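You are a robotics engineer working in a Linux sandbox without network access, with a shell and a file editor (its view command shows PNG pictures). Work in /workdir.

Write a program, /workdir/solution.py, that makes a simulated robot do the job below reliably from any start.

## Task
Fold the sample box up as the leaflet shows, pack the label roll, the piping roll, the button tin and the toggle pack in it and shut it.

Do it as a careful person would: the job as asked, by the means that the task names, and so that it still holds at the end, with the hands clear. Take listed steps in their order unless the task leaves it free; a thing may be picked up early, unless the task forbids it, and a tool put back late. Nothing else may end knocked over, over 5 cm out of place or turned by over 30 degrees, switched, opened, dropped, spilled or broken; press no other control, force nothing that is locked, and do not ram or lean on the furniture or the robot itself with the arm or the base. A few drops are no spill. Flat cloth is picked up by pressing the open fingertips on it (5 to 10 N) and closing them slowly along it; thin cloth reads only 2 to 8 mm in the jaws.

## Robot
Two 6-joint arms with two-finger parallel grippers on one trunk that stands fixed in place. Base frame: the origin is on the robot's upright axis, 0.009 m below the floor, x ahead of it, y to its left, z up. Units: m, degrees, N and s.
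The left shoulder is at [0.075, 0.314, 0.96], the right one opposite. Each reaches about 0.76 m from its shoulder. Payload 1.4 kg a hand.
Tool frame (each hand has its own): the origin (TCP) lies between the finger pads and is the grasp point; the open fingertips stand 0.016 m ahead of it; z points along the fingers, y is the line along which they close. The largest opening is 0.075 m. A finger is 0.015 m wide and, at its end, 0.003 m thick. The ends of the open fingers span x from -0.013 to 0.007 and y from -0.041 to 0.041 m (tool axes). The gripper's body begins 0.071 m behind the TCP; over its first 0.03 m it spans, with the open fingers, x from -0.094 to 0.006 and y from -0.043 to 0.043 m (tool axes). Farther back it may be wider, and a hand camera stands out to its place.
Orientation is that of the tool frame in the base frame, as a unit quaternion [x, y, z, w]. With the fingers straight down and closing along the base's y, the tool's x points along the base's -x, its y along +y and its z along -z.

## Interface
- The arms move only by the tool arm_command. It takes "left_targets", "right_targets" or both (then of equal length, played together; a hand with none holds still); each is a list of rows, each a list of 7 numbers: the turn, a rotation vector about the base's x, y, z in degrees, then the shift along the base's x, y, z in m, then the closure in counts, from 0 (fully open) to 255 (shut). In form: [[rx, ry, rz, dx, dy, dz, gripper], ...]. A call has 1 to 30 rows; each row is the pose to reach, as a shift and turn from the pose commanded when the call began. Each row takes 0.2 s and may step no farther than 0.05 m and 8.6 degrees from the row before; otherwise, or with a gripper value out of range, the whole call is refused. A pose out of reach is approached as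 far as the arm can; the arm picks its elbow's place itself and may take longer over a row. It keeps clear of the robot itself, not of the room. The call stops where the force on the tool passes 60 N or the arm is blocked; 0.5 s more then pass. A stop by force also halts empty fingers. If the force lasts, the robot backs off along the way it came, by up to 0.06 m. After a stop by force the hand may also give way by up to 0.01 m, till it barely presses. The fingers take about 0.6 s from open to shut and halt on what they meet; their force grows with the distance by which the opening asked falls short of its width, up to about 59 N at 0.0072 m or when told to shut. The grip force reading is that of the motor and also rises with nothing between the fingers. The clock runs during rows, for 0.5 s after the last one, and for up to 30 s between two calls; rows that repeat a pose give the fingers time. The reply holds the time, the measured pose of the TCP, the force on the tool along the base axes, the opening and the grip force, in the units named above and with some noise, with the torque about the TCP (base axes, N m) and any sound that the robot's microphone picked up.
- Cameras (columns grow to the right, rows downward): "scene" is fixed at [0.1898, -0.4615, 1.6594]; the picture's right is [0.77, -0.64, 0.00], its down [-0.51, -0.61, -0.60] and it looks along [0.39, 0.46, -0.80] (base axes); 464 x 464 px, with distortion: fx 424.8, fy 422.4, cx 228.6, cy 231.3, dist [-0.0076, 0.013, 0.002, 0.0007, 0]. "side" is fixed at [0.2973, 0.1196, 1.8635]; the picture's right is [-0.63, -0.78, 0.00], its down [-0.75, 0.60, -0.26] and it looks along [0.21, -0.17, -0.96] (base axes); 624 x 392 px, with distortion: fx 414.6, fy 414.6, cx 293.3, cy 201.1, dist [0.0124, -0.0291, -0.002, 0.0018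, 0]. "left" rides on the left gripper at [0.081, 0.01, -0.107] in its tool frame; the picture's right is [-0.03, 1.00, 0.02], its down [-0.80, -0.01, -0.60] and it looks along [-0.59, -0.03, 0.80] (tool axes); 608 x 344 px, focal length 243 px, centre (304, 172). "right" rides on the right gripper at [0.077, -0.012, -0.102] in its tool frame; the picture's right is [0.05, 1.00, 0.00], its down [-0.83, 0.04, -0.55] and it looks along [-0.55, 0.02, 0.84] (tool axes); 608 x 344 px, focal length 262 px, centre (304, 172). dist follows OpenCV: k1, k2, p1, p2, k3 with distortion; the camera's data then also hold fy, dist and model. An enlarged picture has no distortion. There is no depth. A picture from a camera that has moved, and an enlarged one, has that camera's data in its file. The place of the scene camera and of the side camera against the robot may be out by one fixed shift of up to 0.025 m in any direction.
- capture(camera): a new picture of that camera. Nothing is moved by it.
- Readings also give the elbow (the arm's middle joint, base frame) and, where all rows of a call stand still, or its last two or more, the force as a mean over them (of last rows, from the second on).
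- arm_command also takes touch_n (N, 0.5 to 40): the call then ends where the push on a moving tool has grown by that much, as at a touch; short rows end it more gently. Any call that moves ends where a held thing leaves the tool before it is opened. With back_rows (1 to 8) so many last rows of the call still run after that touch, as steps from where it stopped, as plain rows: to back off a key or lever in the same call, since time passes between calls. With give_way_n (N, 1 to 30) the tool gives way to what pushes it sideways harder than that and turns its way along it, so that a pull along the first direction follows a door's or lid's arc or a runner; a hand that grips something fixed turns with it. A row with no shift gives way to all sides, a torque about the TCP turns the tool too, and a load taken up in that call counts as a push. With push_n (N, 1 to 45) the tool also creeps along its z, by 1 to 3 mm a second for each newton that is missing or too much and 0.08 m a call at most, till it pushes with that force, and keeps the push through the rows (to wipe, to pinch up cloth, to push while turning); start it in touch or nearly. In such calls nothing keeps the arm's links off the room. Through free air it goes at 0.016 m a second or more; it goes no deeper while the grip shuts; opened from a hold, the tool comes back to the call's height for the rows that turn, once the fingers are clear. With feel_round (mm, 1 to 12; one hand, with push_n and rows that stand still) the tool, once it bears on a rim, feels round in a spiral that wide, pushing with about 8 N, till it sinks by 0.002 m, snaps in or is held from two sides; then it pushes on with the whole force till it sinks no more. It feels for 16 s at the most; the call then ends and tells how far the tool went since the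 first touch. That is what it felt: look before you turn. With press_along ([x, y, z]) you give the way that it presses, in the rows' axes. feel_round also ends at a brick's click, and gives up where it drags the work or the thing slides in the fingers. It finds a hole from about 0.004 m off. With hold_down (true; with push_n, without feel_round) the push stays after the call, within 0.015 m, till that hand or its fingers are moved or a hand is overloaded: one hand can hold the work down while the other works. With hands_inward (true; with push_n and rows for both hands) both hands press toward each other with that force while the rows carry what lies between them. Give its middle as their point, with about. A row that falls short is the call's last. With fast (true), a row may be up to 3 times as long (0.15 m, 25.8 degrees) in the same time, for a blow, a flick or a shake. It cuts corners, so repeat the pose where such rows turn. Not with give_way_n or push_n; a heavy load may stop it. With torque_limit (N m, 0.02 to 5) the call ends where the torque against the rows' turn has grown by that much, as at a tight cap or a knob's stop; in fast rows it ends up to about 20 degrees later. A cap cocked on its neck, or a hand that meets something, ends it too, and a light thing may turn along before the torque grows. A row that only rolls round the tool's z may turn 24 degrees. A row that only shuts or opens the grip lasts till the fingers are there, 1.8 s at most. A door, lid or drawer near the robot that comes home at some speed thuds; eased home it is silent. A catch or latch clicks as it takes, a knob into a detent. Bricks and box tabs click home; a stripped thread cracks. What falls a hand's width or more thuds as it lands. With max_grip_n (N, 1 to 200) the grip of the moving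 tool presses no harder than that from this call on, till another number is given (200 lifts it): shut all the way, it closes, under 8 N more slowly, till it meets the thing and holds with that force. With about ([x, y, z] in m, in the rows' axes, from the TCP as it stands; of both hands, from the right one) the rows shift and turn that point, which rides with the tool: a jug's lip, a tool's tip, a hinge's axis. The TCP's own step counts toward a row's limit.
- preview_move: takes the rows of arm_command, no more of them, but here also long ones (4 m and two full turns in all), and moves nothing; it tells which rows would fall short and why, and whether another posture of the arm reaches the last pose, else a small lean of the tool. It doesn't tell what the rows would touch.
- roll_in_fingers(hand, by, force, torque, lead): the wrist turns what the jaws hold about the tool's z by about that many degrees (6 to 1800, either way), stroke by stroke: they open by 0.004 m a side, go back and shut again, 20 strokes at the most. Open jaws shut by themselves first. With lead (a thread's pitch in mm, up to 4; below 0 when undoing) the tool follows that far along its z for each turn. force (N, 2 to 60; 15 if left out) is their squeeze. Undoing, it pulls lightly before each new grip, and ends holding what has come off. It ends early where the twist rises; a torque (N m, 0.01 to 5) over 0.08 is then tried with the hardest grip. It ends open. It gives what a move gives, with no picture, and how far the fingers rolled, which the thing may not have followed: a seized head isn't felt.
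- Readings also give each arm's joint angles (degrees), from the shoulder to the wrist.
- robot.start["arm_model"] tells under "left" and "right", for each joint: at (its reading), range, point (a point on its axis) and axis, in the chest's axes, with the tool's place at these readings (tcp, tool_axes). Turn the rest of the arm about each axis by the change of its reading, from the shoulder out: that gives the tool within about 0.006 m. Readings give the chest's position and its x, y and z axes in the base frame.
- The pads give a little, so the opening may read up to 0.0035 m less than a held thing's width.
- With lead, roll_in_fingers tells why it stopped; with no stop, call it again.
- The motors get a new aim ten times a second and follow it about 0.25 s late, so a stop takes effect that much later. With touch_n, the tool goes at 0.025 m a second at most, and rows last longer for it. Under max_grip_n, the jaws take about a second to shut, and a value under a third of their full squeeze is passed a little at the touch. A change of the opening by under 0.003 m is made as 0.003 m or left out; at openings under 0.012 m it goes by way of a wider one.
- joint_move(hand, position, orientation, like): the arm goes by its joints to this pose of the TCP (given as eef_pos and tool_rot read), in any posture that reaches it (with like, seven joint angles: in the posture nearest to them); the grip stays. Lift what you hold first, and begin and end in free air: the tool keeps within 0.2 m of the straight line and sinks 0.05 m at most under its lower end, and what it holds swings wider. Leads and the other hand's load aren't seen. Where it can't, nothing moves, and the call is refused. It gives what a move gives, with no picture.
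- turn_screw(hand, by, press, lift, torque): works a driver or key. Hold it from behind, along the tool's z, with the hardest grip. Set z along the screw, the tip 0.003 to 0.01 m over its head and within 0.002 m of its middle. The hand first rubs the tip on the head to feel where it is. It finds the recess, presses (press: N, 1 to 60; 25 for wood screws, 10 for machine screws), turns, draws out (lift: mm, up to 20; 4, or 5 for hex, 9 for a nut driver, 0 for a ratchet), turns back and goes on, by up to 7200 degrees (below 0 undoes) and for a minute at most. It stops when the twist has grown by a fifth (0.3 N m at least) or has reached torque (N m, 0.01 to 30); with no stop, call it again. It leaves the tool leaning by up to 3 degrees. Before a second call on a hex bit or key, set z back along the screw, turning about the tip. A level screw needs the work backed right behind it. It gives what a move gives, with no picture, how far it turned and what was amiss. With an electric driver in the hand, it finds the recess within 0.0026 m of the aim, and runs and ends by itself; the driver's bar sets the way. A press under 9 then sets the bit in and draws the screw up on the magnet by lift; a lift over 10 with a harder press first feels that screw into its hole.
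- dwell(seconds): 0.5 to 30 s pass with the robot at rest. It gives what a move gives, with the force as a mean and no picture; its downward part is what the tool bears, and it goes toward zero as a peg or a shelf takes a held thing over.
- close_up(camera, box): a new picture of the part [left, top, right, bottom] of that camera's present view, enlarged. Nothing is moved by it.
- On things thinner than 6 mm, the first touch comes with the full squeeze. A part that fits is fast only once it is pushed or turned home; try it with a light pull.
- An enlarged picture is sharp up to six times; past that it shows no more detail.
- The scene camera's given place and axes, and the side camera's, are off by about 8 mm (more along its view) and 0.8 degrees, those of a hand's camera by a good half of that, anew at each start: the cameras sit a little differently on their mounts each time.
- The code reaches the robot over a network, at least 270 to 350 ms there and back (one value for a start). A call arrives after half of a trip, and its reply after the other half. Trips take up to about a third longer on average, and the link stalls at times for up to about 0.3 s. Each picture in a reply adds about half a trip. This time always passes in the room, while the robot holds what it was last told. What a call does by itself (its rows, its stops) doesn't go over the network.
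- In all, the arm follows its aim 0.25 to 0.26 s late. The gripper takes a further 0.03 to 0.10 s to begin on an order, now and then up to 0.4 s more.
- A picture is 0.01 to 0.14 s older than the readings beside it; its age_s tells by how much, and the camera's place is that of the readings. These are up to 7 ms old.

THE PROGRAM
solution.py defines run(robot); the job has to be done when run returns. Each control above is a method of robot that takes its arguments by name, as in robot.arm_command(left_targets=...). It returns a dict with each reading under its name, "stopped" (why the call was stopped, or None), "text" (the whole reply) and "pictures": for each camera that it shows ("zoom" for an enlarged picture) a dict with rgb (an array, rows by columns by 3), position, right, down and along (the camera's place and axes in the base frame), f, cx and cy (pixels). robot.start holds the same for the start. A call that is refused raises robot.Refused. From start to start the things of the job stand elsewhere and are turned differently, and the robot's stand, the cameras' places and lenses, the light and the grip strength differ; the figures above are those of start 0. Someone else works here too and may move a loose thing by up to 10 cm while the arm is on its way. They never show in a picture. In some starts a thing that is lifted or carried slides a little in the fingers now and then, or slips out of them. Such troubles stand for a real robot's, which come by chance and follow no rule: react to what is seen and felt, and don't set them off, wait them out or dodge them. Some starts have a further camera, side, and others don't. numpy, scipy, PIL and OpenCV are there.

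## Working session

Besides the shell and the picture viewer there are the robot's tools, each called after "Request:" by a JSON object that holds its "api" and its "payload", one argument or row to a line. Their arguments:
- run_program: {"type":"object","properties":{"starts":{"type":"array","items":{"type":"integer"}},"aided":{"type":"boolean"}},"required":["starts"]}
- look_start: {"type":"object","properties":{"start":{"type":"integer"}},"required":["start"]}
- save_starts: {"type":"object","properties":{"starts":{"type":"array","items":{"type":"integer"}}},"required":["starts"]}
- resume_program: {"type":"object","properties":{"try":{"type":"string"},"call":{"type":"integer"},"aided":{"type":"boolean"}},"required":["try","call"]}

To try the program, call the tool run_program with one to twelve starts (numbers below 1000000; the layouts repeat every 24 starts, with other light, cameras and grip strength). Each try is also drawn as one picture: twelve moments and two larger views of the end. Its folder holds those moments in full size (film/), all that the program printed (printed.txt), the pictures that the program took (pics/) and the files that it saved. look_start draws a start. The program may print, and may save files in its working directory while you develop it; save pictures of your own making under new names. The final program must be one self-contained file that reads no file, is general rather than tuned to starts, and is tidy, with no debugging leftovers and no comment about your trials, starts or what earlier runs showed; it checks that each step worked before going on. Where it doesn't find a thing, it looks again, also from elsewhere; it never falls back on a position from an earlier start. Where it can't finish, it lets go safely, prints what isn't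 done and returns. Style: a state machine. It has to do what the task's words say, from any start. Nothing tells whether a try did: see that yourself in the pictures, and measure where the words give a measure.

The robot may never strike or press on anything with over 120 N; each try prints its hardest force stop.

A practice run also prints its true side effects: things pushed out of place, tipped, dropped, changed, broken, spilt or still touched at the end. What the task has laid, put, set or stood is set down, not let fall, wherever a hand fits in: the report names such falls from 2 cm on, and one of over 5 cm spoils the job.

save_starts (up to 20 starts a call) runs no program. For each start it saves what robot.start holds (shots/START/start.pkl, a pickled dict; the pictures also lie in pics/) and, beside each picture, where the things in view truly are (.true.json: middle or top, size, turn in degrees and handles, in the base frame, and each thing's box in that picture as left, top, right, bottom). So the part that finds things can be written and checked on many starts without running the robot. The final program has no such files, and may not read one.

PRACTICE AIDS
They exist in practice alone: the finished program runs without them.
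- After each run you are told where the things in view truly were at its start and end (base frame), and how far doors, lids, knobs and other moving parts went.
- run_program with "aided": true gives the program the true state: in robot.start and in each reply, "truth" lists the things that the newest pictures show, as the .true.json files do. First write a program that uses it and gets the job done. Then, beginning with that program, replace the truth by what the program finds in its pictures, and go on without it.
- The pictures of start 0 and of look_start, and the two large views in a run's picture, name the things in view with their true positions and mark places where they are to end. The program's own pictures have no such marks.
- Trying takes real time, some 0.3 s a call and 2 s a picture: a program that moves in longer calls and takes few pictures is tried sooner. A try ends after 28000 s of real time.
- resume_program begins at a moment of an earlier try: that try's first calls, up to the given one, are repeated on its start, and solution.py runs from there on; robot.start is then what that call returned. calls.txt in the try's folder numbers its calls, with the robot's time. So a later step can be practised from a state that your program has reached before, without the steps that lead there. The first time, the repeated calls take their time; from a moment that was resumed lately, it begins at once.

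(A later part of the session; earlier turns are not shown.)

```bash
cd /workdir && cat src/f_job.py src/z_dev.py
```

```text
# ---------------------------------------------------------------- where the fingers go, in the box frame

DIP, ROLL, PITCH = -3.5, 30, 45
FLAT = 10  # a panel that rests lower than this has to be taken from the very table
SPRING_BACK = 0.58  # the part of a bend that a crease keeps
END = {"front": -1, "back": 1}
EAR_BEND = {"front": 151, "back": 156}
LOCKED = {"front wall": 90, "wall top": 82, "inner wall": 97,
          **{f"{flank} {fold}": 89 for flank in FLANK for fold in ("side", "front ear")}}
TUCKING = [(62, 74, 15), (66, 74, 8), (67, 76, 3.5), (68, 85, 3.5), (69, 95, 3.5), (70, 104, 3.5), (73, 104, 3.5),
           (76, 104, 3.5), (78, 102, 3.5)]


def crease_way(fold, facing, tilt, inset, roll, gap=WIDE, press=0, shove=0):
    """One fingertip stands inset from the fold's crease; the other lies outward of it, lifted by the roll."""
    panel = PANELS[fold]
    target = way(vec(-inset, -16 * facing * abs(panel.outward[1]), HALF_CARD),
                 attitude(90 * facing, tilt, -facing * roll), gap, vec(-shove, 0, -press), vec(4, facing * gap / 2, 16))
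    return framed(pose(panel.hinge, rot(bearing(*panel.outward[:2]) * Z)), target)


def plan_stroke(length, inset, angle, furthest):
    """The rolls and the openings of a stroke at a panel, and the angle that it should reach.

    The panel's edge clings to the outer finger and rolls along with it; the jaws close a little too much, which
    keeps up their squeeze. Once the panel is steep enough to slide along the finger, they push it right over.
    """
    rolls = np.linspace(DIP if angle < FLAT else 0, ROLL, 15)
    excess = np.interp(rolls, [1, 22], [7, 16] if angle < FLAT else [3, 6])
    slopes = np.degrees(np.arcsin(np.minimum(1, sin(angle) + inset * sin(rolls) / length)))
    tightest = inset * sin(furthest) / sin(furthest - rolls)
    gaps = np.maximum(inset * cos(rolls) + length * cos(slopes) - excess, tightest)
    if slopes[-1] < 68:
        return rolls, gaps, ROLL + slopes[-1] - 10
    return np.r_[rolls, [ROLL] * 5], np.r_[gaps, np.linspace(gaps[-1], tightest[-1], 5)], furthest


def crease_vantage(fold, facing, tilt, angle):
    """From here the panel's edge shows against the table, in a place that tells its angle."""
    return raised(crease_way(fold, facing, tilt, np.interp(angle, [25, 80], [-15, 145]), 0), 65)


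def crease_needs(hand, *stance):
    return {hand: [crease_way(*stance, *settings, press=30) for settings in ((20, -3, WIDE), (40, ROLL, 20))]
            + [crease_vantage(*stance, angle) for angle in (0, 90)]}


def ear_way(flank, end, angle, gap):
    """The fingers lie on both faces of an ear of a raised side."""
    sense, onward = FLANK[flank], END[end]
    reach, twist, first_tilt = (20, max(angle, 25), 0) if end == "front" else (27, angle, 18)
    tilt = np.interp(angle, [40, 75, 110, 145], [first_tilt, 11, 11, 0])
    return way(vec(88.5 * sense, 68.3 * onward, 22) + reach * vec(-sense * sin(angle), onward * cos(angle), 0),
               attitude(onward * (90 + sense * twist), tilt), gap)


def pitch_way(pitch):
    """The fingers lie on both faces of the left side, with the box pitched forward about its front crease."""
    hinge = PANELS["front wall"].hinge
    return framed(pose(hinge, rot(pitch * X)) @ pose(-hinge), way(vec(-87, -35, 8), attitude(90)))


def front_way(wall, top):
    """The leading finger lies against the inner wall; the other comes down outside the front wall.

    It pushes close to the wall's top at first, so that the lower of the two creases there is the first to give.
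    """
    angles = wall, min(top, 90), max(top - 90, 0)
    under = folded("inner wall", vec(40, -169, -HALF_CARD), *angles) - vec(0, 4, 20)
    behind = folded("inner wall", vec(40, np.interp(top, [40, 90], [-149, -157]), -2.5), *angles)
    place = under + np.clip((wall + top - 85) / 12, 0, 1) * (behind - under)
    gap = np.interp(wall, [30, 70], [0, 58]) if top <= 90 else place[1] + np.interp(top, [90, 105, 125], [84, 80, 72])
    return way(place, attitude(180, 10), gap, point=TIP - (gap / 2 + 1.2) * Y)


def flap_way(wall, flap, gap, pull=0):
    """The fingers lie on both faces of the raised flap and keep the lid stretched."""
    return way(folded("flap", 264 * Y, wall, 0, flap), attitude(0, 27, wall + flap - 86), gap,
               rot(wall * X) @ vec(0, pull, 0.3 * pull))


def lid_way(wall, lid, reach, off=0):
    """The fingertips lie against the lid's outside, this far above its crease."""
    return way(folded("lid", vec(0, 118.3 + reach, -3.5), wall, lid) + off * Y,
               attitude(0, 10, -np.interp(wall + lid, [60, 120, 180], [62, 35, 30])), 0)


def tuck_way(lid, flap, off):
    return way(folded("flap", vec(0, 265.5, -off), 90, lid, flap), attitude(0, 5, 55), 0)


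def packing_ways(hand, thing, column, tilt):
    """A thing's way over the wall to its place: the left hand fills the back row, the right hand the front row."""
    if thing == "toggle pack":
        down, y, heading = (22, 28, 0) if hand == "left" else (-22, -22, 180)
    else:
        down, y, heading = (24, 37, -90) if hand == "left" else (-23, -25, 90)
    x, entry = 35.5 * column, (-145, down) if hand == "left" else (40, -125)
    axes = attitude(heading, np.clip(tilt, *((-9, -5) if heading == -90 else (-10, 25))))
    return [way(place, axes) for place in vec([*entry, 62], [x, down, 62], [x, down, 10], [x, y, 6.5])]


# ----------------------------------------------------------------------------------------- the job

STATES = ("survey", "clear_table", "fold_sides", "fold_ears", "fold_front", "fold_wings", "fold_flap", "raise_back",
          "pack", "shut")
MOST_ROUNDS, MOST_TROUBLES = 45, 8  # in any one state


class Job(Bench):
    """The state machine: each state does one piece of the work, or sees that it is done, and names the next."""

    def survey(self):
        """find the box and the things"""
        self.look_round()
        return "clear_table"

    def clear_table(self):
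        """make room for the box"""
        ordered = sorted(THINGS, key=lambda thing: self.things[thing].place[1])
        for hand, index in (("right", 0), ("right", 1), ("left", 3), ("left", 2)):
            if self.put_aside(hand, ordered[index]):
                return "clear_table"
        return "fold_sides"

    def fold_sides(self):
        """fold up the sides"""
        return "fold_sides" if self.crease_any(("right side", "left side"), 79, 146, LID_AWAY) else "fold_ears"

    def fold_ears(self):
        """fold in the ears"""
        holders, needs = {}, {}
        ends = {flank: [end for end in END if self.belief.angle(f"{flank} {end} ear") < 80] for flank in FLANK}
        for flank in filter(ends.get, FLANK):
            holder = holders[flank] = way(vec(-50 * FLANK[flank], 12, HALF_CARD), attitude(90, 3, -24 * FLANK[flank]), 0, -12 * Z)
            ways = [raised(ear_way(flank, end, angle, 5), height) for end in ends[flank]
                    for angle, height in ((0, 0), (0, 55), (25, 0), (50, 0), (86, 55), (120, 0), (EAR_BEND[end], 0))]
            needs[flank] = {OTHER[flank]: [holder, raised(holder, 80)], flank: ways,
                            "both": [{OTHER[flank]: holder, flank: target} for target in ways]}
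        if not needs:
            return "fold_front"
        flank = max(needs, key=lambda flank: self.ease_of(needs[flank]))
        if self.bring(needs[flank], LID_AWAY):
            self.hold(OTHER[flank], holders[flank])
            for end in ends[flank]:
                self.bend_ear(flank, end)
            self.arms.park(flank)
            self.visit(OTHER[flank], raised(holders[flank], 80))
        return "fold_ears"

    def fold_front(self):
        """fold up the front wall and roll it over the ears till its tabs click"""
        arms, belief = self.arms, self.belief
        wall, top = belief.angle("front wall"), belief.angle("wall top") + belief.angle("inner wall")
        holder = way(vec(-25, -14, HALF_CARD), attitude(90, 4, -38), 0, -20 * Z)
        presser = way(vec(-65, -67, 49), attitude(90, 4, -65), 0, -16 * Z)
        pitching, start = [pitch_way(pitch) for pitch in range(0, PITCH + 1, 3)], front_way(wall, top)
        if not self.bring({"left": [holder, presser, raised(pitching[0], 84), pitching[-1]],
                           "right": [shifted(front_way(20, 0), vec(0, -16, z)) for z in (0, 60)] + [front_way(90, 20)],
                           "both": [{"left": holder, "right": front_way(90, 72)}]}, LID_AWAY):
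            return "fold_front"
        if wall < 17:
            self.press_front(pitching)
            return "fold_front"

        self.hold("left", holder)
        self.visit("right", shifted(start, vec(0, -16, 60)))
        for fold in ("front wall", "wall top", "inner wall"):
            belief.expect(fold, 35, 14)
        self.work({"right": [shifted(start, -16 * Y), start._replace(push=Y)]}, step=10)
        rising = np.linspace((wall, top), (89, max(top, 12)), 14)
        self.work({"right": [front_way(*angles)._replace(push=2 * Y) for angles in rising]}, step=5, rest=12)
        arms.follow(self.on_box({"right": [front_way(87, angle) for angle in range(22, 73, 10) if angle > top]}), 10)
        arms.go({"left": [arms.here("left")]})
        aside = shifted(presser, vec(-60, 25, 25))
        self.work({"left": [*(shifted(holder, shift) for shift in vec([0, 14, 20], [-15, 24, 70], [-70, 24, 70])), aside]})
        arms.heard = ""
        arms.follow(self.on_box({"right": [front_way(89, angle) for angle in (80, 90, 105, 120, 135, 150, 160, 170, 180)]}), 8)
        arms.go({"right": [arms.here("right", -3 * Z)]})
        self.work({"left": [shifted(presser, vec(-15, 0, 15))]})
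        self.work({"left": [raised(presser, 8), presser._replace(push=-2 * Z), presser]}, step=6, rest=4)
        for gap in (13, 0) * 5:
            if "click" not in arms.heard:
                arms.jaws("right", gap, 25)
        arms.jaws("right", WIDE)
        self.work({"left": [raised(presser, 0), raised(presser, 15), aside]})
        arms.go({"right": [raised(arms.here("right"), 80)]})
        belief.loosen(5, 3)
        if "click" not in arms.heard:
            raise Trouble("the front wall's tabs did not click")
        for fold, angle in LOCKED.items():
            belief.expect(fold, angle, 1)
        self.look("right")
        return "fold_wings"

    def fold_wings(self):
        """fold up the lid's wings"""
        return "fold_wings" if self.crease_any(("right wing", "left wing"), 90, 170, LID_ASLANT) else "fold_flap"

    def fold_flap(self):
        """fold up the lid's flap"""
        return "fold_flap" if self.crease_any(("flap",), 64, 125, LID_LEFT) else "raise_back"

    def raise_back(self):
        """fold up the back wall"""
        belief = self.belief
        wall, lid = belief.angle("back wall"), belief.angle("lid")
        if wall > 38:
            return "pack"
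        holder = way(vec(0, 5, HALF_CARD), attitude(0, 10, 32), 0, -22 * Z)
        lifter = [flap_way(0, 74, 0), flap_way(60, 70, 0), lid_way(25, 0, 85, 110), lid_way(94, 30, 25)]
        if self.bring({"right": [holder], "left": lifter}, LID_LEFT):
            self.hold("right", holder)
            if wall < 10:
                self.lift_lid()
            else:
                self.push_lid((wall + 20, lid + 22, 50), (94, lid + 22, 25))
                self.arms.wait(4)
                self.work({"left": [lid_way(step, lid + 15, 25, 10) for step in np.linspace(85, 50, 5)]}, step=8)
                self.work({"left": [lid_way(50, lid + 15, 25, 110), raised(lid_way(50, 15, 25, 140), 60)]})
            self.visit("right", shifted(holder, vec(0, -45, 85)))
            self.look("left")
        return "raise_back"

    def pack(self):
        """pack the things"""
        for thing, seen in list(self.things.items()):
            place = turned(seen.place - self.belief.mean[:2], -self.belief.mean[3])
            if outside_box(place, (80, 65)) < 0:
                self.packed.append(place)
                del self.things[thing]
        if not self.things:
            return "shut"
        hand, first = "left" if len(self.packed) < 2 else "right", len(self.packed) % 2 == 0
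        nearest = sorted(self.things, key=lambda thing: -SIDE[hand] * self.things[thing].place[1])
        thing = min(nearest[:1 + first], key=THINGS.index)
        needs = {each: [target for column in (1, -1) for target in packing_ways(each, THINGS[0], column, 4)]
                 + packing_ways(each, "toggle pack", -SIDE[each], 4) for each in SIDE}
        if not self.packed and not self.bring(needs, LID_ASLANT):
            return "pack"

        def room(column):
            place = apply(packing_ways(hand, thing, column, 0)[-1].tool, TIP)[:2]
            return min([55, *(norm(place - taken) for taken in self.packed)])

        column = -SIDE[hand] if thing == "toggle pack" else max((SIDE[hand], -SIDE[hand]), key=room)
        entry, above = packing_ways(hand, thing, column, 4)[:2]
        if first:
            self.visit_alone(hand, raised(entry, 20))
        tilt = self.pick(hand, thing, -7 if hand == "left" and thing != "toggle pack" else 4)
        self.put(hand, thing, self.on_box({hand: packing_ways(hand, thing, column, tilt)})[hand])
        self.work({hand: [raised(above, 15), raised(entry, 20)]})
        self.belief.loosen(3, 2)
        self.look(hand)
        return "pack"

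    def shut(self):
        """shut the lid"""
        arms, belief = self.arms, self.belief
        wall, lid = belief.angle("back wall"), belief.angle("lid")
        if wall > 80 and wall + lid > 174:
            return None
        stop, press = way(vec(0, -77, 32), attitude(0, 5, 45), 0), way(vec(0, -50, 49), attitude(0, 5, 35), 0, -10 * Z)
        if not self.bring({"right": [stop, tuck_way(62, 74, 15), tuck_way(78, 102, 0), press],
                           "left": [lid_way(wall, lid, 35, 110), lid_way(90, 30, 35), lid_way(90, 90, 35)]}, LID_LEFT):
            return "shut"

        self.visit_alone("right", shifted(stop, vec(0, -35, 45)))
        self.work({"right": [shifted(stop, -18 * Y), stop]}, step=12)
        self.push_lid((90, max(lid, 25), 35), (90, 62, 35))
        self.work({"right": [way(place, attitude(0, 5, 55)) for place in vec([0, -100, 45], [0, -95, 100])]})
        arms.follow(self.on_box({"left": [lid_way(90, step[0], 35) for step in TUCKING],
                                 "right": [tuck_way(*step) for step in TUCKING]}), 8)
        self.work({"right": [*(way(place, attitude(0, 5, 55)) for place in vec([0, -85, 70], [0, -70, 105])),
                             shifted(press, vec(0, 5, 50))]})
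        self.work({"right": [raised(press, 0), press]}, step=6)
        arms.wait(5)
        self.work({"left": [raised(lid_way(90, 90, 35), 25), raised(lid_way(90, 90, 35, 110), 60)]})
        self.work({"right": [raised(press, 0), shifted(press, vec(0, -10, 30)), shifted(press, vec(0, -90, 40))]}, step=12)
        arms.wait(3)
        belief.loosen(5, 3)
        belief.expect("back wall", 86, 10)
        belief.expect("lid", 92, 15)
        for hand in SIDE:
            self.look(hand)
        return "shut"

    def crease_any(self, folds, enough, furthest, usual):
        """Works on one of these folds that does not yet rest at enough degrees. Tells whether there was one."""
        belief = self.belief
        folds = [fold for fold in folds if belief.angle(fold) < enough]
        if not folds:
            return False

        def merit(option, boxes=None):
            return min(self.ease_of(crease_needs(*option), boxes), 14) - abs(option[3] - 8) / 5

        options = list(product(SIDE, folds, (1, -1), (8, 0, 16, 24)))
        best = max(options, key=lambda option: merit(option) + belief.angle(option[1]) / 10 * (merit(option) > 0))
        if merit(best) < EASY:
            usual = usual if self.raised_sides() else vec(*usual[:2], belief.mean[3])
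            best = max(options, key=lambda option: merit(option, self.boxes_at(usual)))
            if not self.bring(crease_needs(*best), usual):
                return True
        self.crease(best[0], best[1:], furthest)
        return True

    def crease(self, hand, stance, furthest):
        """Bends a panel further up: one finger pins its neighbour down, the other takes its edge and rolls over."""
        arms, belief, fold = self.arms, self.belief, stance[0]
        vantage = crease_vantage(*stance, belief.angle(fold))
        if norm(change_between(arms.here(hand).tool, belief.box @ vantage.tool)) > 40:
            self.visit_alone(hand, vantage)
        panel, angle = PANELS[fold], np.clip(belief.angle(fold), 0, 90)
        inset = min(68 - panel.length * cos(angle), 0.85 * panel.length * sin(furthest - ROLL) / sin(ROLL))
        dip, press, shove = (DIP, 36, 6) if angle < FLAT else (0, 27, 4)

        def at(*settings):
            return crease_way(*stance, inset, *settings)

        self.work({hand: [raised(at(0), height) for height in (60, panel.length * sin(angle) + 12)]})
        self.work({hand: [at(dip + 1), at(dip + 1, WIDE, 4)]}, step=6)
        inset = (panel.hinge - apply(inv(belief.box) @ arms.here(hand).tool, at(0).point)) @ panel.outward
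        rolls, gaps, reached = plan_stroke(panel.length, inset, angle, furthest)
        belief.loosen(4, 2)
        belief.expect(fold, SPRING_BACK * reached, 10)
        self.work({hand: [at(dip, WIDE, press), *(at(dip, gap, press, 4) for gap in np.arange(gaps[0], WIDE - 2, 3.5)[::-1])]})
        self.work({hand: [at(roll, gap, press, shove) for roll, gap in zip(rolls, gaps)]})
        arms.wait(5)
        opening = [at(ROLL, *step) for step in np.linspace((gaps[-1], press), (WIDE, 15), 7)]
        self.work({hand: [*opening, at(ROLL - 4), raised(at(10), 25), raised(at(0), 60),
                          crease_vantage(*stance, belief.angle(fold))]})
        self.look(hand)

    def bend_ear(self, flank, end):
        """Twists an ear far enough inward, loosely between the fingers, for it to spring back square."""
        arms, hand, fold, furthest = self.arms, flank, f"{flank} {end} ear", EAR_BEND[end]
        angle = self.belief.angle(fold)

        def sweep(start, finish):
            return [ear_way(flank, end, step, 5) for step in np.linspace(start, finish, 9)]

        self.visit(hand, raised(ear_way(flank, end, angle, 40), 55))
        self.work({hand: [ear_way(flank, end, angle, 40)]}, step=12)
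        taken = max(angle, 25 * (end == "front"))
        self.work({hand: [ear_way(flank, end, *step) for step in np.linspace((angle, 40), (taken, 5), 6)]
                   + sweep(taken, furthest)})
        gripped = 1 < arms.jaws(hand, 0, 15) < 6
        arms.wait(4)
        arms.jaws(hand, 5)
        off = ear_way(flank, end, 86, 30)
        self.work({hand: [*sweep(furthest, 86), off, off, raised(off, 55)]})
        if not gripped:
            raise Trouble(f"the {fold} is not between the fingers")
        self.belief.expect(fold, SPRING_BACK * furthest, 2)
        self.belief.loosen(2, 2)

    def press_front(self, pitching):
        """Pitches the box forward by a side, so that the table starts the front wall's fold."""
        self.arms.park("right")
        self.take("left", pitching[0], 50)
        self.belief.expect("front wall", SPRING_BACK * PITCH - 4, 6)
        self.belief.loosen(6, 3)
        self.work({"left": [grip._replace(push=-5 * Z) for grip in pitching]})
        self.arms.wait(4)
        self.work({"left": pitching[::-1]})
        self.release("left", pitching[0])

    def lift_lid(self):
        """Lifts the stretched lid by its flap, so that the back wall keeps off the table."""
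        arms, flap = self.arms, self.belief.angle("flap")
        self.take("left", flap_way(0, flap, AJAR), 20)
        self.belief.expect("back wall", 25, 8)
        self.belief.expect("lid", 2, 4)
        self.work({"left": [flap_way(wall, flap - wall / 6, 0, min(4, wall / 6)) for wall in np.linspace(0, 60, 21)]})
        arms.wait(4)
        self.work({"left": [flap_way(wall, flap - 5, 0) for wall in (52, 44, 36)]})
        arms.jaws("left", 40)
        self.work({"left": [shifted(flap_way(36, flap, 40), vec(0, -15, 50)), way(vec(0, 300, 170), attitude(0, 10, -30))]})

    def push_lid(self, *stages):
        """Gets under the lid near its end and pushes it up through stages: the wall's angle, the lid's, and the reach."""
        wall, lid = self.belief.angle("back wall"), self.belief.angle("lid")
        start = wall, lid, np.interp(wall + lid, [40, 65], [85, 35])
        self.visit("left", raised(lid_way(*start, 110), 40))
        self.work({"left": [lid_way(*start, off) for off in (110, 25)]})
        self.belief.expect("back wall", 52, 10)
        self.belief.expect("lid", SPRING_BACK * stages[-1][1], 10)
        for stage in stages:
            self.arms.follow(self.on_box({"left": [lid_way(*step) for step in np.linspace(start, stage, 6)]}), 10)
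            start = stage

    def recover(self):
        """Gets the hands out of whatever they were at, and finds the box afresh."""
        self.let_go()
        if self.desk is not None:
            self.find_box()


def run(robot):
    job, state, upset = Job(robot), STATES[0], False
    rounds, troubles = Counter(), Counter()
    while state and rounds[state] < MOST_ROUNDS and troubles[state] < MOST_TROUBLES:
        rounds[state] += 1
        try:
            if upset:
                job.recover()
            state, upset = getattr(job, state)(), False
        except (Trouble, robot.Refused) as trouble:
            print(f"While trying to {getattr(job, state).__doc__}: {trouble}.")
            troubles[state] += 1
            upset = True
    job.let_go()
    for undone in STATES[STATES.index(state):] if state else ():
        print(f"Not done: {getattr(job, undone).__doc__}.")
import sys,pickle,time
from PIL import Image
np.set_printoptions(precision=1,suppress=True,linewidth=220)
class D: q=0;n=0;truth={};seen={};last={};job=None;clock=0
def short(n): return ''.join(w[0] for w in n.split())
def note(r):
    D.seen={t['name'].replace('sample box ','').replace('lid flap','flap').replace('lid wing','wing'):t for t in r.get('truth',[])};D.truth.update(D.seen);D.clock=r.get('clock',D.clock)
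def true_box():
    T=D.seen if 'sample box' in D.seen else D.truth
    if 'sample box' not in T: return None
    a=[(0,0)];b=[T['sample box']['centre'][:2]]
    for n in('left side','right side','front wall','back wall'):
        if n in T: a.append(PANELS[n].hinge[:2]);b.append(T[n]['pivot'][:2])
    a=np.array(a)@[1,1j];b=np.array(b)@[1,1j]*1000;k=np.sum((b-b.mean())*np.conj(a-a.mean()))+3000*np.exp(1j*np.radians(T['sample box']['yaw']));k/=abs(k);c=b.mean()-k*a.mean()
    return vec(c.real,c.imag,T['sample box']['centre'][2]*1000,np.degrees(np.angle(k)))
def changes():
    out=[]
    for n,t in sorted(D.seen.items()):
        if 'now' in t and abs(t['now']-D.last.get(n,0))>1.4: out.append('%s=%.0f'%(short(n),t['now']));D.last[n]=t['now']
    b=true_box()
    if b is not None:
        b=np.r_[b,D.truth['sample box'].get('tilt',0)]
        if abs(b-D.last.get('box',0)).max()>1.9: out.append('box%s'%np.round(b).astype(int));D.last['box']=b
    return ' '.join(out)
def where():
    f=sys._getframe(2)
    while f and (not isinstance(f.f_locals.get('self'),Bench) or f.f_code.co_name=='work'): f=f.f_back
    return '%s:%d'%(f.f_code.co_name,f.f_lineno-f.f_code.co_firstlineno) if f else ''
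_call=Arms.call
def call(self,control,**k):
    D.n+=1;r=_call(self,control,**k);note(r)
    if control=='capture':
        p=r['pictures'][k['camera']]
        pickle.dump(dict(p=p,hand=k['camera'],tool=self.read(k['camera']) if k['camera'] in SIDE else None,gap={h:self.gap(h) for h in SIDE},truth=D.truth,box=true_box(),mean=self.belief.mean,cov=self.belief.cov),open('%03d.pkl'%D.n,'wb'));Image.fromarray(p['rgb']).save('%03d.png'%D.n);return r
    ex=[l[:170] for l in r['text'].split('\n') if not l.startswith(('left_','right_','chest','clock','left joints','right joints','stops so far','stopped'))]
    hs=[]
    for h in SIDE:
        if h+'_targets' in k:
            B=self.belief.box;pt=self.aim[h].point.copy();pt[1]=np.sign(pt[1])*self.gap(h)/2;p=apply(inv(B)@self.here(h).tool,pt)
            if p[2]<100: hs.append('%s%s g%.0f/%.0f'%(h[0],np.round(p).astype(int),self.gap(h),r[h+'_finger_force'])+(' F%s'%np.round(B[:3,:3].T@self.aim[h].push).astype(int) if norm(self.aim[h].push)>.5 else ''))
    print(D.n,where(),*hs,'|',changes(),*([str(r['stopped'])[:90]] if r['stopped'] else []),*ex,file=D.log)
    return r
Arms.call=call
_refine=OutlineFit.refine
def refine(self,s):
    r=_refine(self,s);D.q=max(D.q,r[0]);return r
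OutlineFit.refine=refine
_see=Belief.see_box
def see(self,view,search=False):
    D.q=0;t=time.process_time();tip=lambda:apply(inv(self.box)@self.true_pose(view.hand,view.tool),TIP);a=tip();ok=_see(self,view,search);b=true_box()
    e=['%s%+.0f'%(short(n),self.angle(n)-D.seen[n]['now']) for n in FOLDS if n in D.seen and abs(self.angle(n)-D.seen[n]['now'])>2.5]
    if b is None: e=['%s=%.0f'%(short(n),self.angle(n)) for n in FOLDS if abs(self.angle(n)-D.last.get(n,0))>2];D.last.update({n:self.angle(n) for n in FOLDS if abs(self.angle(n)-D.last.get(n,0))>2})
    print(D.n,'SEE' if ok else 'MISS',view.hand[0],'search'*search,'q%.2f'%D.q,'moved',np.round(tip()-a).astype(int),'err' if b is not None else 'box',np.round(self.mean[:4] if b is None else wrap(self.mean[:4]-b)).astype(int),*e,file=D.log);return ok
Belief.see_box=see
_tips=Belief.see_fingertips
def tips(self,view,gap):
    ok=_tips(self,view,gap);print(D.n,'TIPS',ok,self.mean[self.mount[view.hand]],file=D.log);return ok
Belief.see_fingertips=tips
_sight=sight
def sight(b,views,thing,*a):
    r=_sight(b,views,thing,*a);t=D.truth.get(thing);print(D.n,'SIGHT',thing,'%.2f'%r.likeness,r.place,'' if not t else r.place-1000*vec(*t['centre'][:2]),file=D.log);return r
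_bring=Bench.bring
def bring(self,needs,usual):
    r=_bring(self,needs,usual);print(D.n,'BRING',r,self.belief.mean[[0,1,3]].round(),*[h[0]+str([int(self.ease(h,t,self.belief.box)) for t in ts]).replace(' ','') for h,ts in needs.items()],'crowd %.0f'%self.crowding(self.belief.mean[[0,1,3]]),file=D.log);return r
Bench.bring=bring
_crease=Job.crease
def crease(self,hand,stance,furthest):
    f=stance[0];a=self.belief.angle(f);print(D.n,'STROKE',hand,*stance,'%.0f'%a,file=D.log);_crease(self,hand,stance,furthest)
    D.idle=0 if self.belief.angle(f)>max(a+2,8) else getattr(D,'idle',0)+1
    if D.idle>=CFG.get('idle',4): raise KeyError('no progress')
Job.crease=crease
def plain(o):
    if isinstance(o,(Job,Belief,Arms,Desk)): return ('obj',type(o).__name__,{k:plain(v) for k,v in o.__dict__.items() if k!='robot' and not(k=='belief' and isinstance(o,Arms))})
    if isinstance(o,(Way,Sighting)): return ('nt',type(o).__name__,list(o))
    if type(o) is dict: return {k:plain(v) for k,v in o.items()}
    return o
def rich(o):
    if type(o) is tuple and len(o)==3 and type(o[0]) is str and o[0]=='obj': r=object.__new__(globals()[o[1]]);r.__dict__.update(rich(o[2]));return r
    if type(o) is tuple and len(o)==3 and type(o[0]) is str and o[0]=='nt': return globals()[o[1]](*o[2])
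    if type(o) is dict: return {k:rich(v) for k,v in o.items()}
    return o
def run(robot):
    import traceback
    D.log=open('log.txt','w',1);cfg=dict(CFG);state=cfg.get('state','survey');job=Job(robot)
    if robot.start['clock']>0:
        j,state,D.n,D.truth,D.last=pickle.load(open('/workdir/runs/'+cfg['resume'],'rb'));j=rich(j);job.arms.__dict__.update(j.__dict__.pop('arms').__dict__);job.__dict__.update(j.__dict__);job.arms.belief=job.belief;job.arms.reply=robot.start;state=cfg.get('state',state)
    note(robot.start);D.job=job;fails=0;upset=cfg.get('upset',False)
    for tick in range(cfg.get('ticks',150)):
        pickle.dump((plain(job),state,D.n,D.truth,D.last),open('state%d'%D.n,'wb'));print('==',state,D.n,'t%.0f'%D.clock,file=D.log)
        if state is None or state==cfg.get('until'): break
        try:
            if upset: job.recover()
            upset=False;state=getattr(job,state)()
        except (Trouble,robot.Refused) as e:
            print('TROUBLE',e,file=D.log);fails+=1;upset=True
            if fails>cfg.get('fails',0): break
        except Exception: traceback.print_exc(file=D.log);break
    else: pickle.dump((plain(job),state,D.n,D.truth,D.last),open('state%d'%D.n,'wb'));print('== end',state,D.n,file=D.log)
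    if state is None: job.let_go()
```

```bash
cd /workdir && cat src/e_bench.py src/c_things.py
```

```text
# ----------------------------------------------------------------------------------- handling things

# Where the box is best worked on: x, y, yaw.
LID_AWAY, LID_ASLANT, LID_LEFT = vec(410, 30, -90), vec(400, 0, -50), vec(390, -50, 0)
WORK_CENTRE, WORK_WIDTH = vec(430, 30), 660
EASY, AJAR = 5, 40
EMPTY = 8  # the jaws hold no thing where they close further


class Bench:
    """Looks at the table, and moves the box and the things to where the hands can work on them."""

    def __init__(self, robot):
        self.belief = Belief()
        self.arms = Arms(robot, self.belief)
        self.desk, self.calibrated = None, set()
        self.things, self.taken_at, self.packed = {}, {}, []

    def view(self, hand):
        view = self.arms.view(hand)
        if hand not in self.calibrated and self.arms.gap(hand) > 70:
            if self.belief.see_fingertips(view, self.arms.gap(hand)):
                self.calibrated.add(hand)
        return view

    def view_from(self, hand, x, y, height, heading, tilt, lean=0):
        """A view from a place that is given for the left hand, and mirrored for the right one."""
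        side = SIDE[hand]
        self.arms.travel(hand, way(vec(x, side * y, self.belief.table + height),
                                   attitude(side * heading, tilt, side * lean), 0 if hand in self.calibrated else WIDE))
        return self.view(hand)

    def look_round(self):
        """Finds the box, the table's edges, the leaflet's stand and the things."""
        arms, belief, views, found = self.arms, self.belief, [], 0
        for hand in sorted(SIDE, key=lambda hand: -SIDE[hand] * arms.read(hand)[1, 3]):
            arms.park(hand)
        for hand in SIDE:
            for spot in ((290, 130, 190, -15, -8), (400, 150, 110, -30, 20, -30), (370, 80, 110, 0, 25, 25)):
                views.append(self.view_from(hand, *spot))
                found += found and belief.see_box(views[-1]) or belief.see_box(views[-1], search=True)
            for spot in ((410, 280, 170, -90, -15), (350, 200, 170, 65, -10), (270, 370, 185, 0, -12)):
                views.append(self.view_from(hand, *spot))
                found += found and belief.see_box(views[-1])
        if found < 6:
            self.belief = arms.belief = Belief()
            self.calibrated.clear()
            raise Trouble("the box is not to be seen")
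        self.desk = Desk(belief, views)
        places = grid((430, 0), (330, 600), 3)
        allowed = np.minimum(self.desk.support(places), self.desk.clearance(places)) > 10
        self.things = {thing: sight(belief, views, thing, places, allowed) for thing in THINGS}

    def look(self, hand):
        """Finds the box from where the hand is."""
        view = self.view(hand)
        if self.belief.see_box(view):
            return
        self.belief.loosen(40, 12)
        if not self.belief.see_box(view, search=True):
            raise Trouble("the box is not where it was")

    def find_box(self):
        """Looks for the box from high up, with either hand."""
        self.belief.loosen(15, 6)
        found = False
        for hand in SIDE:
            view = self.view_from(hand, 270, 160, 215, -25, -8)
            found = self.belief.see_box(view) or self.belief.see_box(view, search=True) or found
            self.arms.park(hand)
            if not found:
                self.belief.loosen(50, 20)
        if not found:
            raise Trouble("the box is not to be seen")

    def let_go(self):
        """Puts back a thing that is held, and draws both hands off the work, as far as they are able to."""
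        arms, mishaps = self.arms, (Trouble, self.arms.robot.Refused)
        for hand in SIDE:
            with suppress(*mishaps):
                arms.go({hand: [arms.here(hand)]})
        for hand in sorted(SIDE, key=lambda hand: -arms.read(hand)[2, 3]):
            with suppress(*mishaps):
                if hand in self.taken_at and arms.gap(hand) > EMPTY:
                    arms.travel(hand, raised(self.taken_at[hand], 30), 65)
                    arms.go({hand: [self.taken_at[hand]]}, step=10)
                self.taken_at.pop(hand, None)
                here = arms.here(hand)
                if apply(here.tool, TIP)[2] < self.belief.table + 150:
                    arms.jaws(hand, min(WIDE, arms.gap(hand) + 30 * (arms.gap(hand) > 1)))
                    with suppress(Trouble):
                        arms.go({hand: [shifted(here, -65 * here.tool[:3, 2])]}, step=15)
                arms.park(hand, 215 if self.belief.angle("back wall") > 10 else 90)

    def on_box(self, paths):
        return {hand: [framed(self.belief.box, target) for target in path] for hand, path in paths.items()}

    def work(self, paths, **options):
        """Goes through way points that are given in the box frame."""
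        self.arms.go(self.on_box(paths), **options)

    def visit(self, hand, target):
        """Takes the hand to a way point in the box frame and looks from there."""
        for _ in range(3):
            self.arms.travel(hand, framed(self.belief.box, target))
            self.look(hand)
            if norm(change_between(self.arms.here(hand).tool, self.belief.box @ target.tool)) < 25:
                return
        raise Trouble(f"the {hand} hand does not get to the box")

    def visit_alone(self, hand, target):
        self.arms.park(OTHER[hand])
        self.visit(hand, target)

    def hold(self, hand, target):
        """Pins the box down with the fingertips."""
        self.visit_alone(hand, raised(target, 70))
        self.work({hand: [raised(target, 15), target._replace(push=-3 * Z)]}, step=12)
        self.arms.go({hand: [self.arms.here(hand, target.push)]})

    def take(self, hand, grip, force=25):
        """Takes a raised panel by its faces."""
        self.visit(hand, raised(grip, 78 - apply(grip.tool, TIP)[2])._replace(gap=AJAR))
        self.work({hand: [grip._replace(gap=AJAR)]}, step=12)
        if not 1 < self.arms.jaws(hand, 0, force) < 7:
            raise Trouble("the card is not between the fingers")

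    def release(self, hand, grip):
        self.arms.jaws(hand, max(AJAR, self.arms.aim[hand].gap))
        self.visit(hand, raised(grip, 92 - apply(grip.tool, TIP)[2]))

    def ease(self, hand, target, frames=np.eye(4)):
        """The hand's room at a way point: degrees to a joint's stop, or as much for 3 mm to an obstacle.

        A hand that presses down needs the table under both fingers, and is commanded nearer to the robot's body.
        One that presses hard is steady only while its wrist is hardly twisted.
        """
        tools, press = frames @ target.tool, max(0, -target.push[2])
        corners = HAND_CORNERS @ np.swapaxes(tools[..., :3, :3], -1, -2) + tools[..., None, :3, 3]
        places = corners[..., :2]
        free = np.min([self.desk.clearance(places), norm(places - SHOULDER[hand][:2], axis=-1) - 85,
                       outside_box(corners[..., ::2] - press * vec(1.5, 2.5), BODY) - BODY_MARGIN], (0, -1))
        if press:
            free = np.minimum(free, self.desk.support(places[..., :2, :]).min(-1))
        if press > 25:
            free = np.minimum(free, 75 - 1.5 * abs(joints_for(hand, tools)[..., 5]))
        return np.minimum(slack(hand, tools), free / 3)

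    def ease_of(self, needs, boxes=None):
        """The least room on the way points, given in the box frame, of the left hand, the right hand and both at once."""
        boxes = self.belief.box if boxes is None else boxes
        rooms = [self.ease(hand, target, boxes) for hand in SIDE for target in needs.get(hand, ())]
        rooms += [space_between(*(boxes @ pair[hand].tool for hand in SIDE)) / 3 - 9 for pair in needs.get("both", ())]
        return np.min(rooms, 0)

    def apart(self, places, but=None):
        """How far places lie from the things on the table, but for one."""
        return np.min([np.full(places.shape[:-1], 100), *(norm(places - seen.place, axis=-1) - THING_RADIUS
                                                          for thing, seen in self.things.items() if thing != but)], 0)

    def crowding(self, states):
        """By how much the box, at each x, y and yaw, comes too near to other things or to the table's edge."""
        outline = edge_points(panel_poses(np.eye(4), self.belief.mean[4:]), slice(None, None, 10))[:, :2]
        places = states[..., None, :2] + turned(outline, states[..., 2:])
        free = np.min([self.desk.clearance(places), places[..., 0] - 90, self.apart(places)], (0, -1))
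        return np.maximum(0, 25 - free) + np.maximum(0, 50 - self.desk.support(states[..., :2]))

    def boxes_at(self, states):
        return flat_pose(states[..., 0], states[..., 1], self.belief.mean[2], states[..., 2])

    def bring(self, needs, usual):
        """Moves the box, unless the hands can reach these way points where it is. Tells whether they can."""
        def comfort(states):
            return np.minimum(self.ease_of(needs, self.boxes_at(states)), 14) - self.crowding(states) / 2

        goal = optimise(lambda states: comfort(states) - norm((states - usual) / [60, 60, 20], axis=-1),
                        usual, vec(110, 150, 40 if self.raised_sides() else 0), 150)
        now = self.belief.mean[Belief.PLANAR]
        if comfort(now) > min(EASY, comfort(goal) - 3) and abs(wrap(now[2] - goal[2])) < 35:
            return True
        self.carry(self.route(now, goal))
        return False

    def route(self, start, goal):
        """The states through which the box gets to the goal, swerving round what is in its way."""
        parts = np.linspace(0, 1, 17)[:, None]

        def routes(swerves, end):
            return start + parts * (end - start) + swerves[..., None, :] * np.sqrt(4 * parts * (1 - parts))

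        def merit(states):
            astray = np.maximum(0, norm(states[..., :2] - WORK_CENTRE, axis=-1) - 100).sum(-1)
            return -self.crowding(states).sum(-1) - (norm(np.diff(states, axis=-2), axis=-1).sum(-1) + astray) / 10

        turn = wrap(goal[2] - start[2])
        ends = [vec(*goal[:2], start[2] + by) for by in (turn - 360, turn, turn + 360) if abs(by) < 220]
        return max((routes(optimise(lambda swerves: merit(routes(swerves, end)), ZERO, vec(100, 150, 20), 30), end)
                    for end in ends), key=merit)

    def raised_sides(self):
        return [flank for flank in FLANK if self.belief.angle(flank + " side") > 55]

    def carry(self, route):
        """Slides the box as far along the route as one grip allows: by a raised side, else by pressing on it."""
        arms, belief, boxes, sides = self.arms, self.belief, self.boxes_at(route), self.raised_sides()
        if not sides:
            grips = product(SIDE, [vec(0, y, HALF_CARD) for y in (40, 90)], range(-90, 270, 45), (-12, 0, 12, 25))
        elif belief.angle("back wall") < 10:
            grips = product(SIDE, [vec(88 * FLANK[side], 0, 22) for side in sides], (-90, 90), (-12, 0, 12, 25))
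        else:
            grips = product(["right"], [vec(87 * FLANK[side], -40, 28) for side in sides], [90], (0, 12, 25))
        options = []
        for hand, place, heading, tilt in grips:
            grip = way(place, attitude(heading, tilt))
            room = np.minimum.accumulate(self.ease(hand, grip, boxes))
            count = np.count_nonzero(room > EASY)
            options.append((count, room[count - 1] - abs(tilt) / 3, hand, grip))
        count, _, hand, grip = max(options, key=lambda option: option[:2])
        if count < 2:
            raise Trouble("the box cannot be moved")

        arms.park(OTHER[hand])
        if sides:
            push = -Z
            self.take(hand, grip)
        else:
            push = 4 * unit(boxes[-1, :3, 3] - boxes[0, :3, 3]) - 8 * Z
            self.hold(hand, grip._replace(gap=WIDE, push=-8 * Z))
        belief.mean[Belief.PLANAR] = route[count - 1]
        belief.loosen(8, 4)
        for side in sides:
            belief.expect(side + " side", belief.angle(side + " side"), 2)
        arms.go({hand: [framed(box, grip)._replace(push=push) for box in boxes[1:count]]}, step=15)
        self.release(hand, grip)

    def grasp_for(self, hand, thing, liked_tilt=4):
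        """The way point at which the hand best takes the thing, its tilt and its merit."""
        _, place, yaw = self.things[thing]
        straight, options = bearing(*place - SHOULDER[hand][:2]), []
        headings = yaw + vec(0, 180) if thing == "toggle pack" else straight + np.arange(-90, 91, 30)
        for heading, tilt in product(headings, range(-24, 41, 8)):
            grasp = way(vec(*place, self.belief.table + 5), attitude(heading, tilt), WIDE)
            fingers = apply(grasp.tool, vec([-10, -42, 10], [-10, 42, 10]))[:, :2]
            room = min(self.ease(hand, grasp), 14, self.apart(fingers, thing).min())
            options.append((grasp, tilt, room - abs(tilt - liked_tilt) / 3 - abs(wrap(heading - straight)) / 40))
        return max(options, key=lambda option: option[2])

    def find(self, hand, thing):
        """Looks for the thing from ever higher over where it was, till the hand is right above it."""
        for height in (50, 50, 170, 50, 50):
            known = self.things[thing].place
            self.arms.travel(hand, raised(self.grasp_for(hand, thing)[0], height), 55)
            seen = sight(self.belief, [self.view(hand)], thing, grid(known, (130, 130), 3))
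            if seen.likeness > 0.5:
                self.things[thing] = seen
                if norm(seen.place - known) < 20 and height == 50:
                    return
        raise Trouble(f"the {thing} is not to be seen")

    def pick(self, hand, thing, liked_tilt=4):
        """Takes the thing between the fingers and gives the hand's tilt."""
        self.arms.park(OTHER[hand])
        self.find(hand, thing)
        grasp, tilt, _ = self.grasp_for(hand, thing, liked_tilt)
        self.arms.go({hand: [raised(grasp, 28), grasp]}, step=10)
        self.taken_at[hand] = grasp._replace(gap=None)
        if self.arms.jaws(hand, 0, 6 if "roll" in thing else 10) < EMPTY:
            raise Trouble(f"the {thing} is not between the fingers")
        return tilt

    def put(self, hand, thing, path):
        """Carries the thing low over the table to the path, sets it down at its end and looks whether it lies there."""
        arms = self.arms
        arms.stopped_at = {hand: arms.read(hand)}

        def check_grip():
            if arms.gap(hand) < EMPTY:
                place = apply(self.belief.true_pose(hand, arms.stopped_at[hand]), TIP)[:2]
                self.things[thing] = self.things[thing]._replace(place=place)
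                raise Trouble(f"the {thing} slipped out of the fingers")

        arms.travel(hand, path[0], 35)
        check_grip()
        arms.go({hand: [*path[1:], path[-1]._replace(push=-2 * Z)]}, step=10)
        check_grip()
        arms.jaws(hand, 62 if "roll" in thing else arms.gap(hand) + 11)
        del self.taken_at[hand]
        place = apply(path[-1].tool, TIP)[:2]
        self.things[thing] = Sighting(1, place, bearing(*path[-1].tool[:2, 0]))
        arms.go({hand: [arms.here(hand), raised(arms.here(hand), 55)]}, step=15)
        sight(self.belief, [self.view(hand)], thing, grid(place, (60, 60), 3))

    def parking_merit(self, hand, thing, places, tilts):
        """How well places suit the thing: out of the box's way, on the table, apart from the rest and in reach."""
        headings = bearing(*(places - SHOULDER[hand][:2]).T)
        frames = flat_pose(*places.T, self.belief.table + 5, headings)
        room = np.min([self.ease(hand, way(ZERO, attitude(0, tilt)), frames) for tilt in tilts], 0)
        apart = self.apart(places, thing)
        return np.minimum(0, [2 * (room - 12), self.desk.support(places) - 50, (apart - 65) / 2, 520 - places[..., 0],
                              (SIDE[hand] * (places[..., 1] - WORK_CENTRE[1]) - WORK_WIDTH / 2) / 3]).sum(0)

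    def put_aside(self, hand, thing):
        """Moves the thing out of the box's way, if it has to be. Tells whether it had to."""
        start, tilt = self.things[thing].place, self.grasp_for(hand, thing)[1]

        def best_place():
            return optimise(lambda places: self.parking_merit(hand, thing, places, (4, tilt))
                            - norm(places - start, axis=-1) / 50, vec(380, 400 * SIDE[hand]), vec(170, 150), 100)

        now, then = self.parking_merit(hand, thing, vec(start, best_place()), (np.clip(tilt, -8, 16),))
        if now > then - 12:
            return False
        tilt = self.pick(hand, thing)
        place = best_place()
        target = way(vec(*place, self.belief.table + 5), attitude(bearing(*place - SHOULDER[hand][:2]), tilt))
        self.put(hand, thing, [raised(target, 30), target])
        return True


# ------------------------------------------------------------------------------ the table's things

THINGS = ("label roll", "piping roll", "button tin", "toggle pack")
THING_HEIGHT, THING_RADIUS, TABLE_HALF_WIDTH = 20, 35, 615
Sighting = namedtuple("Sighting", "likeness place yaw")


def grid(centre, reach, cell):
    steps = [cell * np.arange(-(side // cell), side // cell + 1) for side in reach]
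    return np.stack(np.meshgrid(*steps, indexing="ij"), -1) + vec(*centre)


def turned(places, yaw):
    x, y = np.moveaxis(places, -1, 0)
    return np.stack([x * cos(yaw) - y * sin(yaw), x * sin(yaw) + y * cos(yaw)], -1)


def outside_box(places, half):
    """How far places lie outside a box round the origin; negative inside."""
    over = abs(places) - half
    return norm(np.maximum(over, 0), axis=-1) + np.minimum(over.max(-1), 0)


def plan(belief, view, places, height):
    """The view's colours at a grid of places this high over the table; NaN where it does not show them."""
    points = apply(inv(belief.camera(view)), np.insert(places, 2, belief.table + height, -1))
    pixels = view.pixels(points).astype(np.float32)
    black = view.dark & (view.colour[..., 1] < 1.2 * view.colour[..., 0])
    parts = cv2.connectedComponents(black.astype(np.uint8))[1]
    gripper = cv2.dilate(np.isin(parts, parts[-3][parts[-3] > 0]).astype(np.uint8), np.ones((7, 7)))
    colours = cv2.remap(view.colour, pixels[..., 0], pixels[..., 1], cv2.INTER_LINEAR)
    colours[~view.shows(pixels) | (points[..., 2] < 20) | (sample(gripper, pixels, 0) > 0)] = np.nan
    return colours


def portrait(thing, places, foot):
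    """A thing's colours at the level of its top, and which of the places belong to it or lie close round it.

    Its long side lies along x; its foot shows shifted against its top.
    """
    def beyond(at):
        return outside_box(at, (30, 20.5)) if thing == "toggle pack" else norm(at, axis=-1) - 26

    rim, white = beyond(places), (0.9, 0.88, 0.94)
    wall = np.min([beyond(places - part * foot) for part in np.linspace(0, 1, 6)], 0)
    layers = {
        "label roll": [(wall, (0.72, 0.71, 0.7)), (rim, (0.97, 0.94, 0.96)), (rim + 14.5, (0.8, 0.66, 0.55)),
                       (rim + 18, white)],
        "piping roll": [(wall, (0.6, 0.3, 0.18)), (rim, (0.9, 0.48, 0.29)), (rim + 18.5, white)],
        "button tin": [(wall, (0.55, 0.55, 0.55)), (rim + 0.5, white), (rim + 2.5, (0.47, 0.58, 0.92))],
        "toggle pack": [(wall, (0.2, 0.33, 0.27)), (outside_box(places + (0, 14), (23, 3.5)), (0.65, 0.72, 0.72)),
                        (outside_box(places - (0, 5), (27, 12.5)), white)],
    }[thing]
    colours = np.interp(wall, [0, 12], [0.72, 0.88])[..., None] * np.ones(3)
    for outside, colour in layers:
        colours += np.clip(0.5 - outside / 3, 0, 1)[..., None] * (colour - colours)
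    return colours, wall < 10


def tones(colours):
    return np.sqrt(colours) @ vec([0.3, 2, 0], [0.3, -2, -2], [0.3, 0, 2])


def best_match(belief, view, thing, places, foot=ZERO[:2], allowed=True):
    """The place of the grid at which the view looks most like the thing."""
    cell = places[1, 0, 0] - places[0, 0, 0]
    seen = tones(np.nan_to_num(plan(belief, view, places, THING_HEIGHT), nan=0.8)).astype(np.float32)
    sightings = []
    for yaw in np.arange(0, 360, 3 * cell ** 2) if thing == "toggle pack" else [0]:
        colours, mask = portrait(thing, turned(grid((0, 0), (48, 48), cell), -yaw), turned(foot, -yaw))
        weights, drawn = mask / mask.sum(), tones(colours) - tones(colours[mask]).mean(0)
        common = sum(cv2.filter2D(seen[..., tone], -1, drawn[..., tone] * weights) for tone in range(3))
        spread = cv2.filter2D((seen ** 2).sum(2), -1, weights) - (cv2.filter2D(seen, -1, weights) ** 2).sum(2)
        likeness = allowed * 2 * common / (spread + (drawn[mask] ** 2).sum(1).mean())
        best = np.unravel_index(likeness.argmax(), likeness.shape)
        sightings.append(Sighting(likeness[best], places[best], yaw))
    return max(sightings, key=lambda sighting: sighting.likeness)


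def sight(belief, views, thing, places, allowed=True):
    """Seeks the thing over a coarse grid in each view, then closely round the best places."""
    near, sightings = grid((0, 0), (66, 66), 1), []
    rough = {view: best_match(belief, view, thing, places, allowed=allowed) for view in views}
    for view in sorted(views, key=lambda view: rough[view].likeness)[-4:]:
        camera, place = belief.camera(view)[:3, 3], rough[view].place
        foot = (camera[:2] - place) * THING_HEIGHT / (camera[2] - belief.table)
        sightings.append(best_match(belief, view, thing, place + near, foot, norm(near, axis=-1) < 18))
    return max(sightings, key=lambda sighting: sighting.likeness)


def optimise(score, centre, spread, count=400, rounds=8):
    """A state that scores highly, found by drawing ever closer round the best ones so far."""
    random = np.random.default_rng(0)
    states = centre + spread * random.uniform(-1, 1, (10 * count, len(centre)))
    for shrink in 0.25 * 0.6 ** np.arange(rounds):
        best = states[np.argsort(score(states))[-count // 10:]]
        states = np.r_[best, best.repeat(10, 0) + shrink * spread * random.normal(size=(count, len(centre)))]
    return best[-1]


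class Desk:
    """The table's edges and the leaflet's stand, as some views show them."""

    CELL = 5
    PLACES = grid((550, 0), (500, 850), CELL)

    def __init__(self, belief, views):
        def chart(feature, height):
            total = seen = 0
            for view in views:
                values = feature(np.log(plan(belief, view, self.PLACES, height)))
                rays = np.insert(self.PLACES, 2, belief.table, -1) - belief.camera(view)[:3, 3]
                weight = np.isfinite(values) * unit(rays)[..., 2] ** 4
                total, seen = total + weight * np.nan_to_num(values), seen + weight
            return cv2.blur(total / (seen + 1e-3), (3, 3))

        def brown(logs):
            return np.clip(logs @ vec(2, -1, -1) / 0.25 - 1, -1, 1)

        def pale_green(logs):
            return np.where(brown(logs) > 0, np.nan, np.clip((logs @ vec(-1, 2.3, -1) + 0.15) / 0.1, -1, 1))

        self.stand = self.find_stand({height: chart(brown, height) for height in (0, 45, 90)})
        self.table = self.find_table(chart(pale_green, 0))

    def read(self, chart, states, places):
        """The chart's values at places that are given in the frame (x, y, yaw) of each state."""
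        cells = (states[:, None, :2] + turned(places, states[:, 2:3]) - self.PLACES[0, 0]) / self.CELL
        return sample(chart, cells[..., ::-1])

    def find_stand(self, charts):
        """The middle of the stand's front edge and its direction, from the two large pictures on the leaflet."""
        pictures, paper = [-130, -103, -76, 75, 97, 120], [-185, -165, -35, 0, 35, 160, 185]

        def score(states):
            return sum(weight * self.read(charts[height], states, vec(*[(x, height / 2) for x in row])).mean(1)
                       for weight, height, row in ((3, 45, pictures), (-1, 45, paper), (-1, 0, pictures),
                                                   (-1, 90, pictures)))

        return optimise(score, vec(700, 0, -90), vec(250, 700, 45), 3000)

    def find_table(self, chart):
        """The middle of the table's front edge and its direction."""
        def strips(sense):
            depths = sense * vec(6, 15, 30, 50)
            ends = vec(*product(TABLE_HALF_WIDTH - depths, range(30, 300, 30)))
            return np.r_[vec(*product(range(-570, 571, 30), depths)), ends, ends * [-1, 1]]

        def score(states):
            return (self.read(chart, states, strips(1)) - self.read(chart, states, strips(-1))).mean(1)

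        return optimise(score, vec(230, 0, -90), vec(130, 250, 30))

    def support(self, places):
        """How far places lie within the table's edges."""
        return -outside_box(turned(places - self.table[:2], -self.table[2]) - (0, 400), (TABLE_HALF_WIDTH, 400))

    def clearance(self, places):
        """How far places lie from the foot of the stand."""
        return outside_box(turned(places - self.stand[:2], -self.stand[2]) - (0, 200), (210, 200))
```

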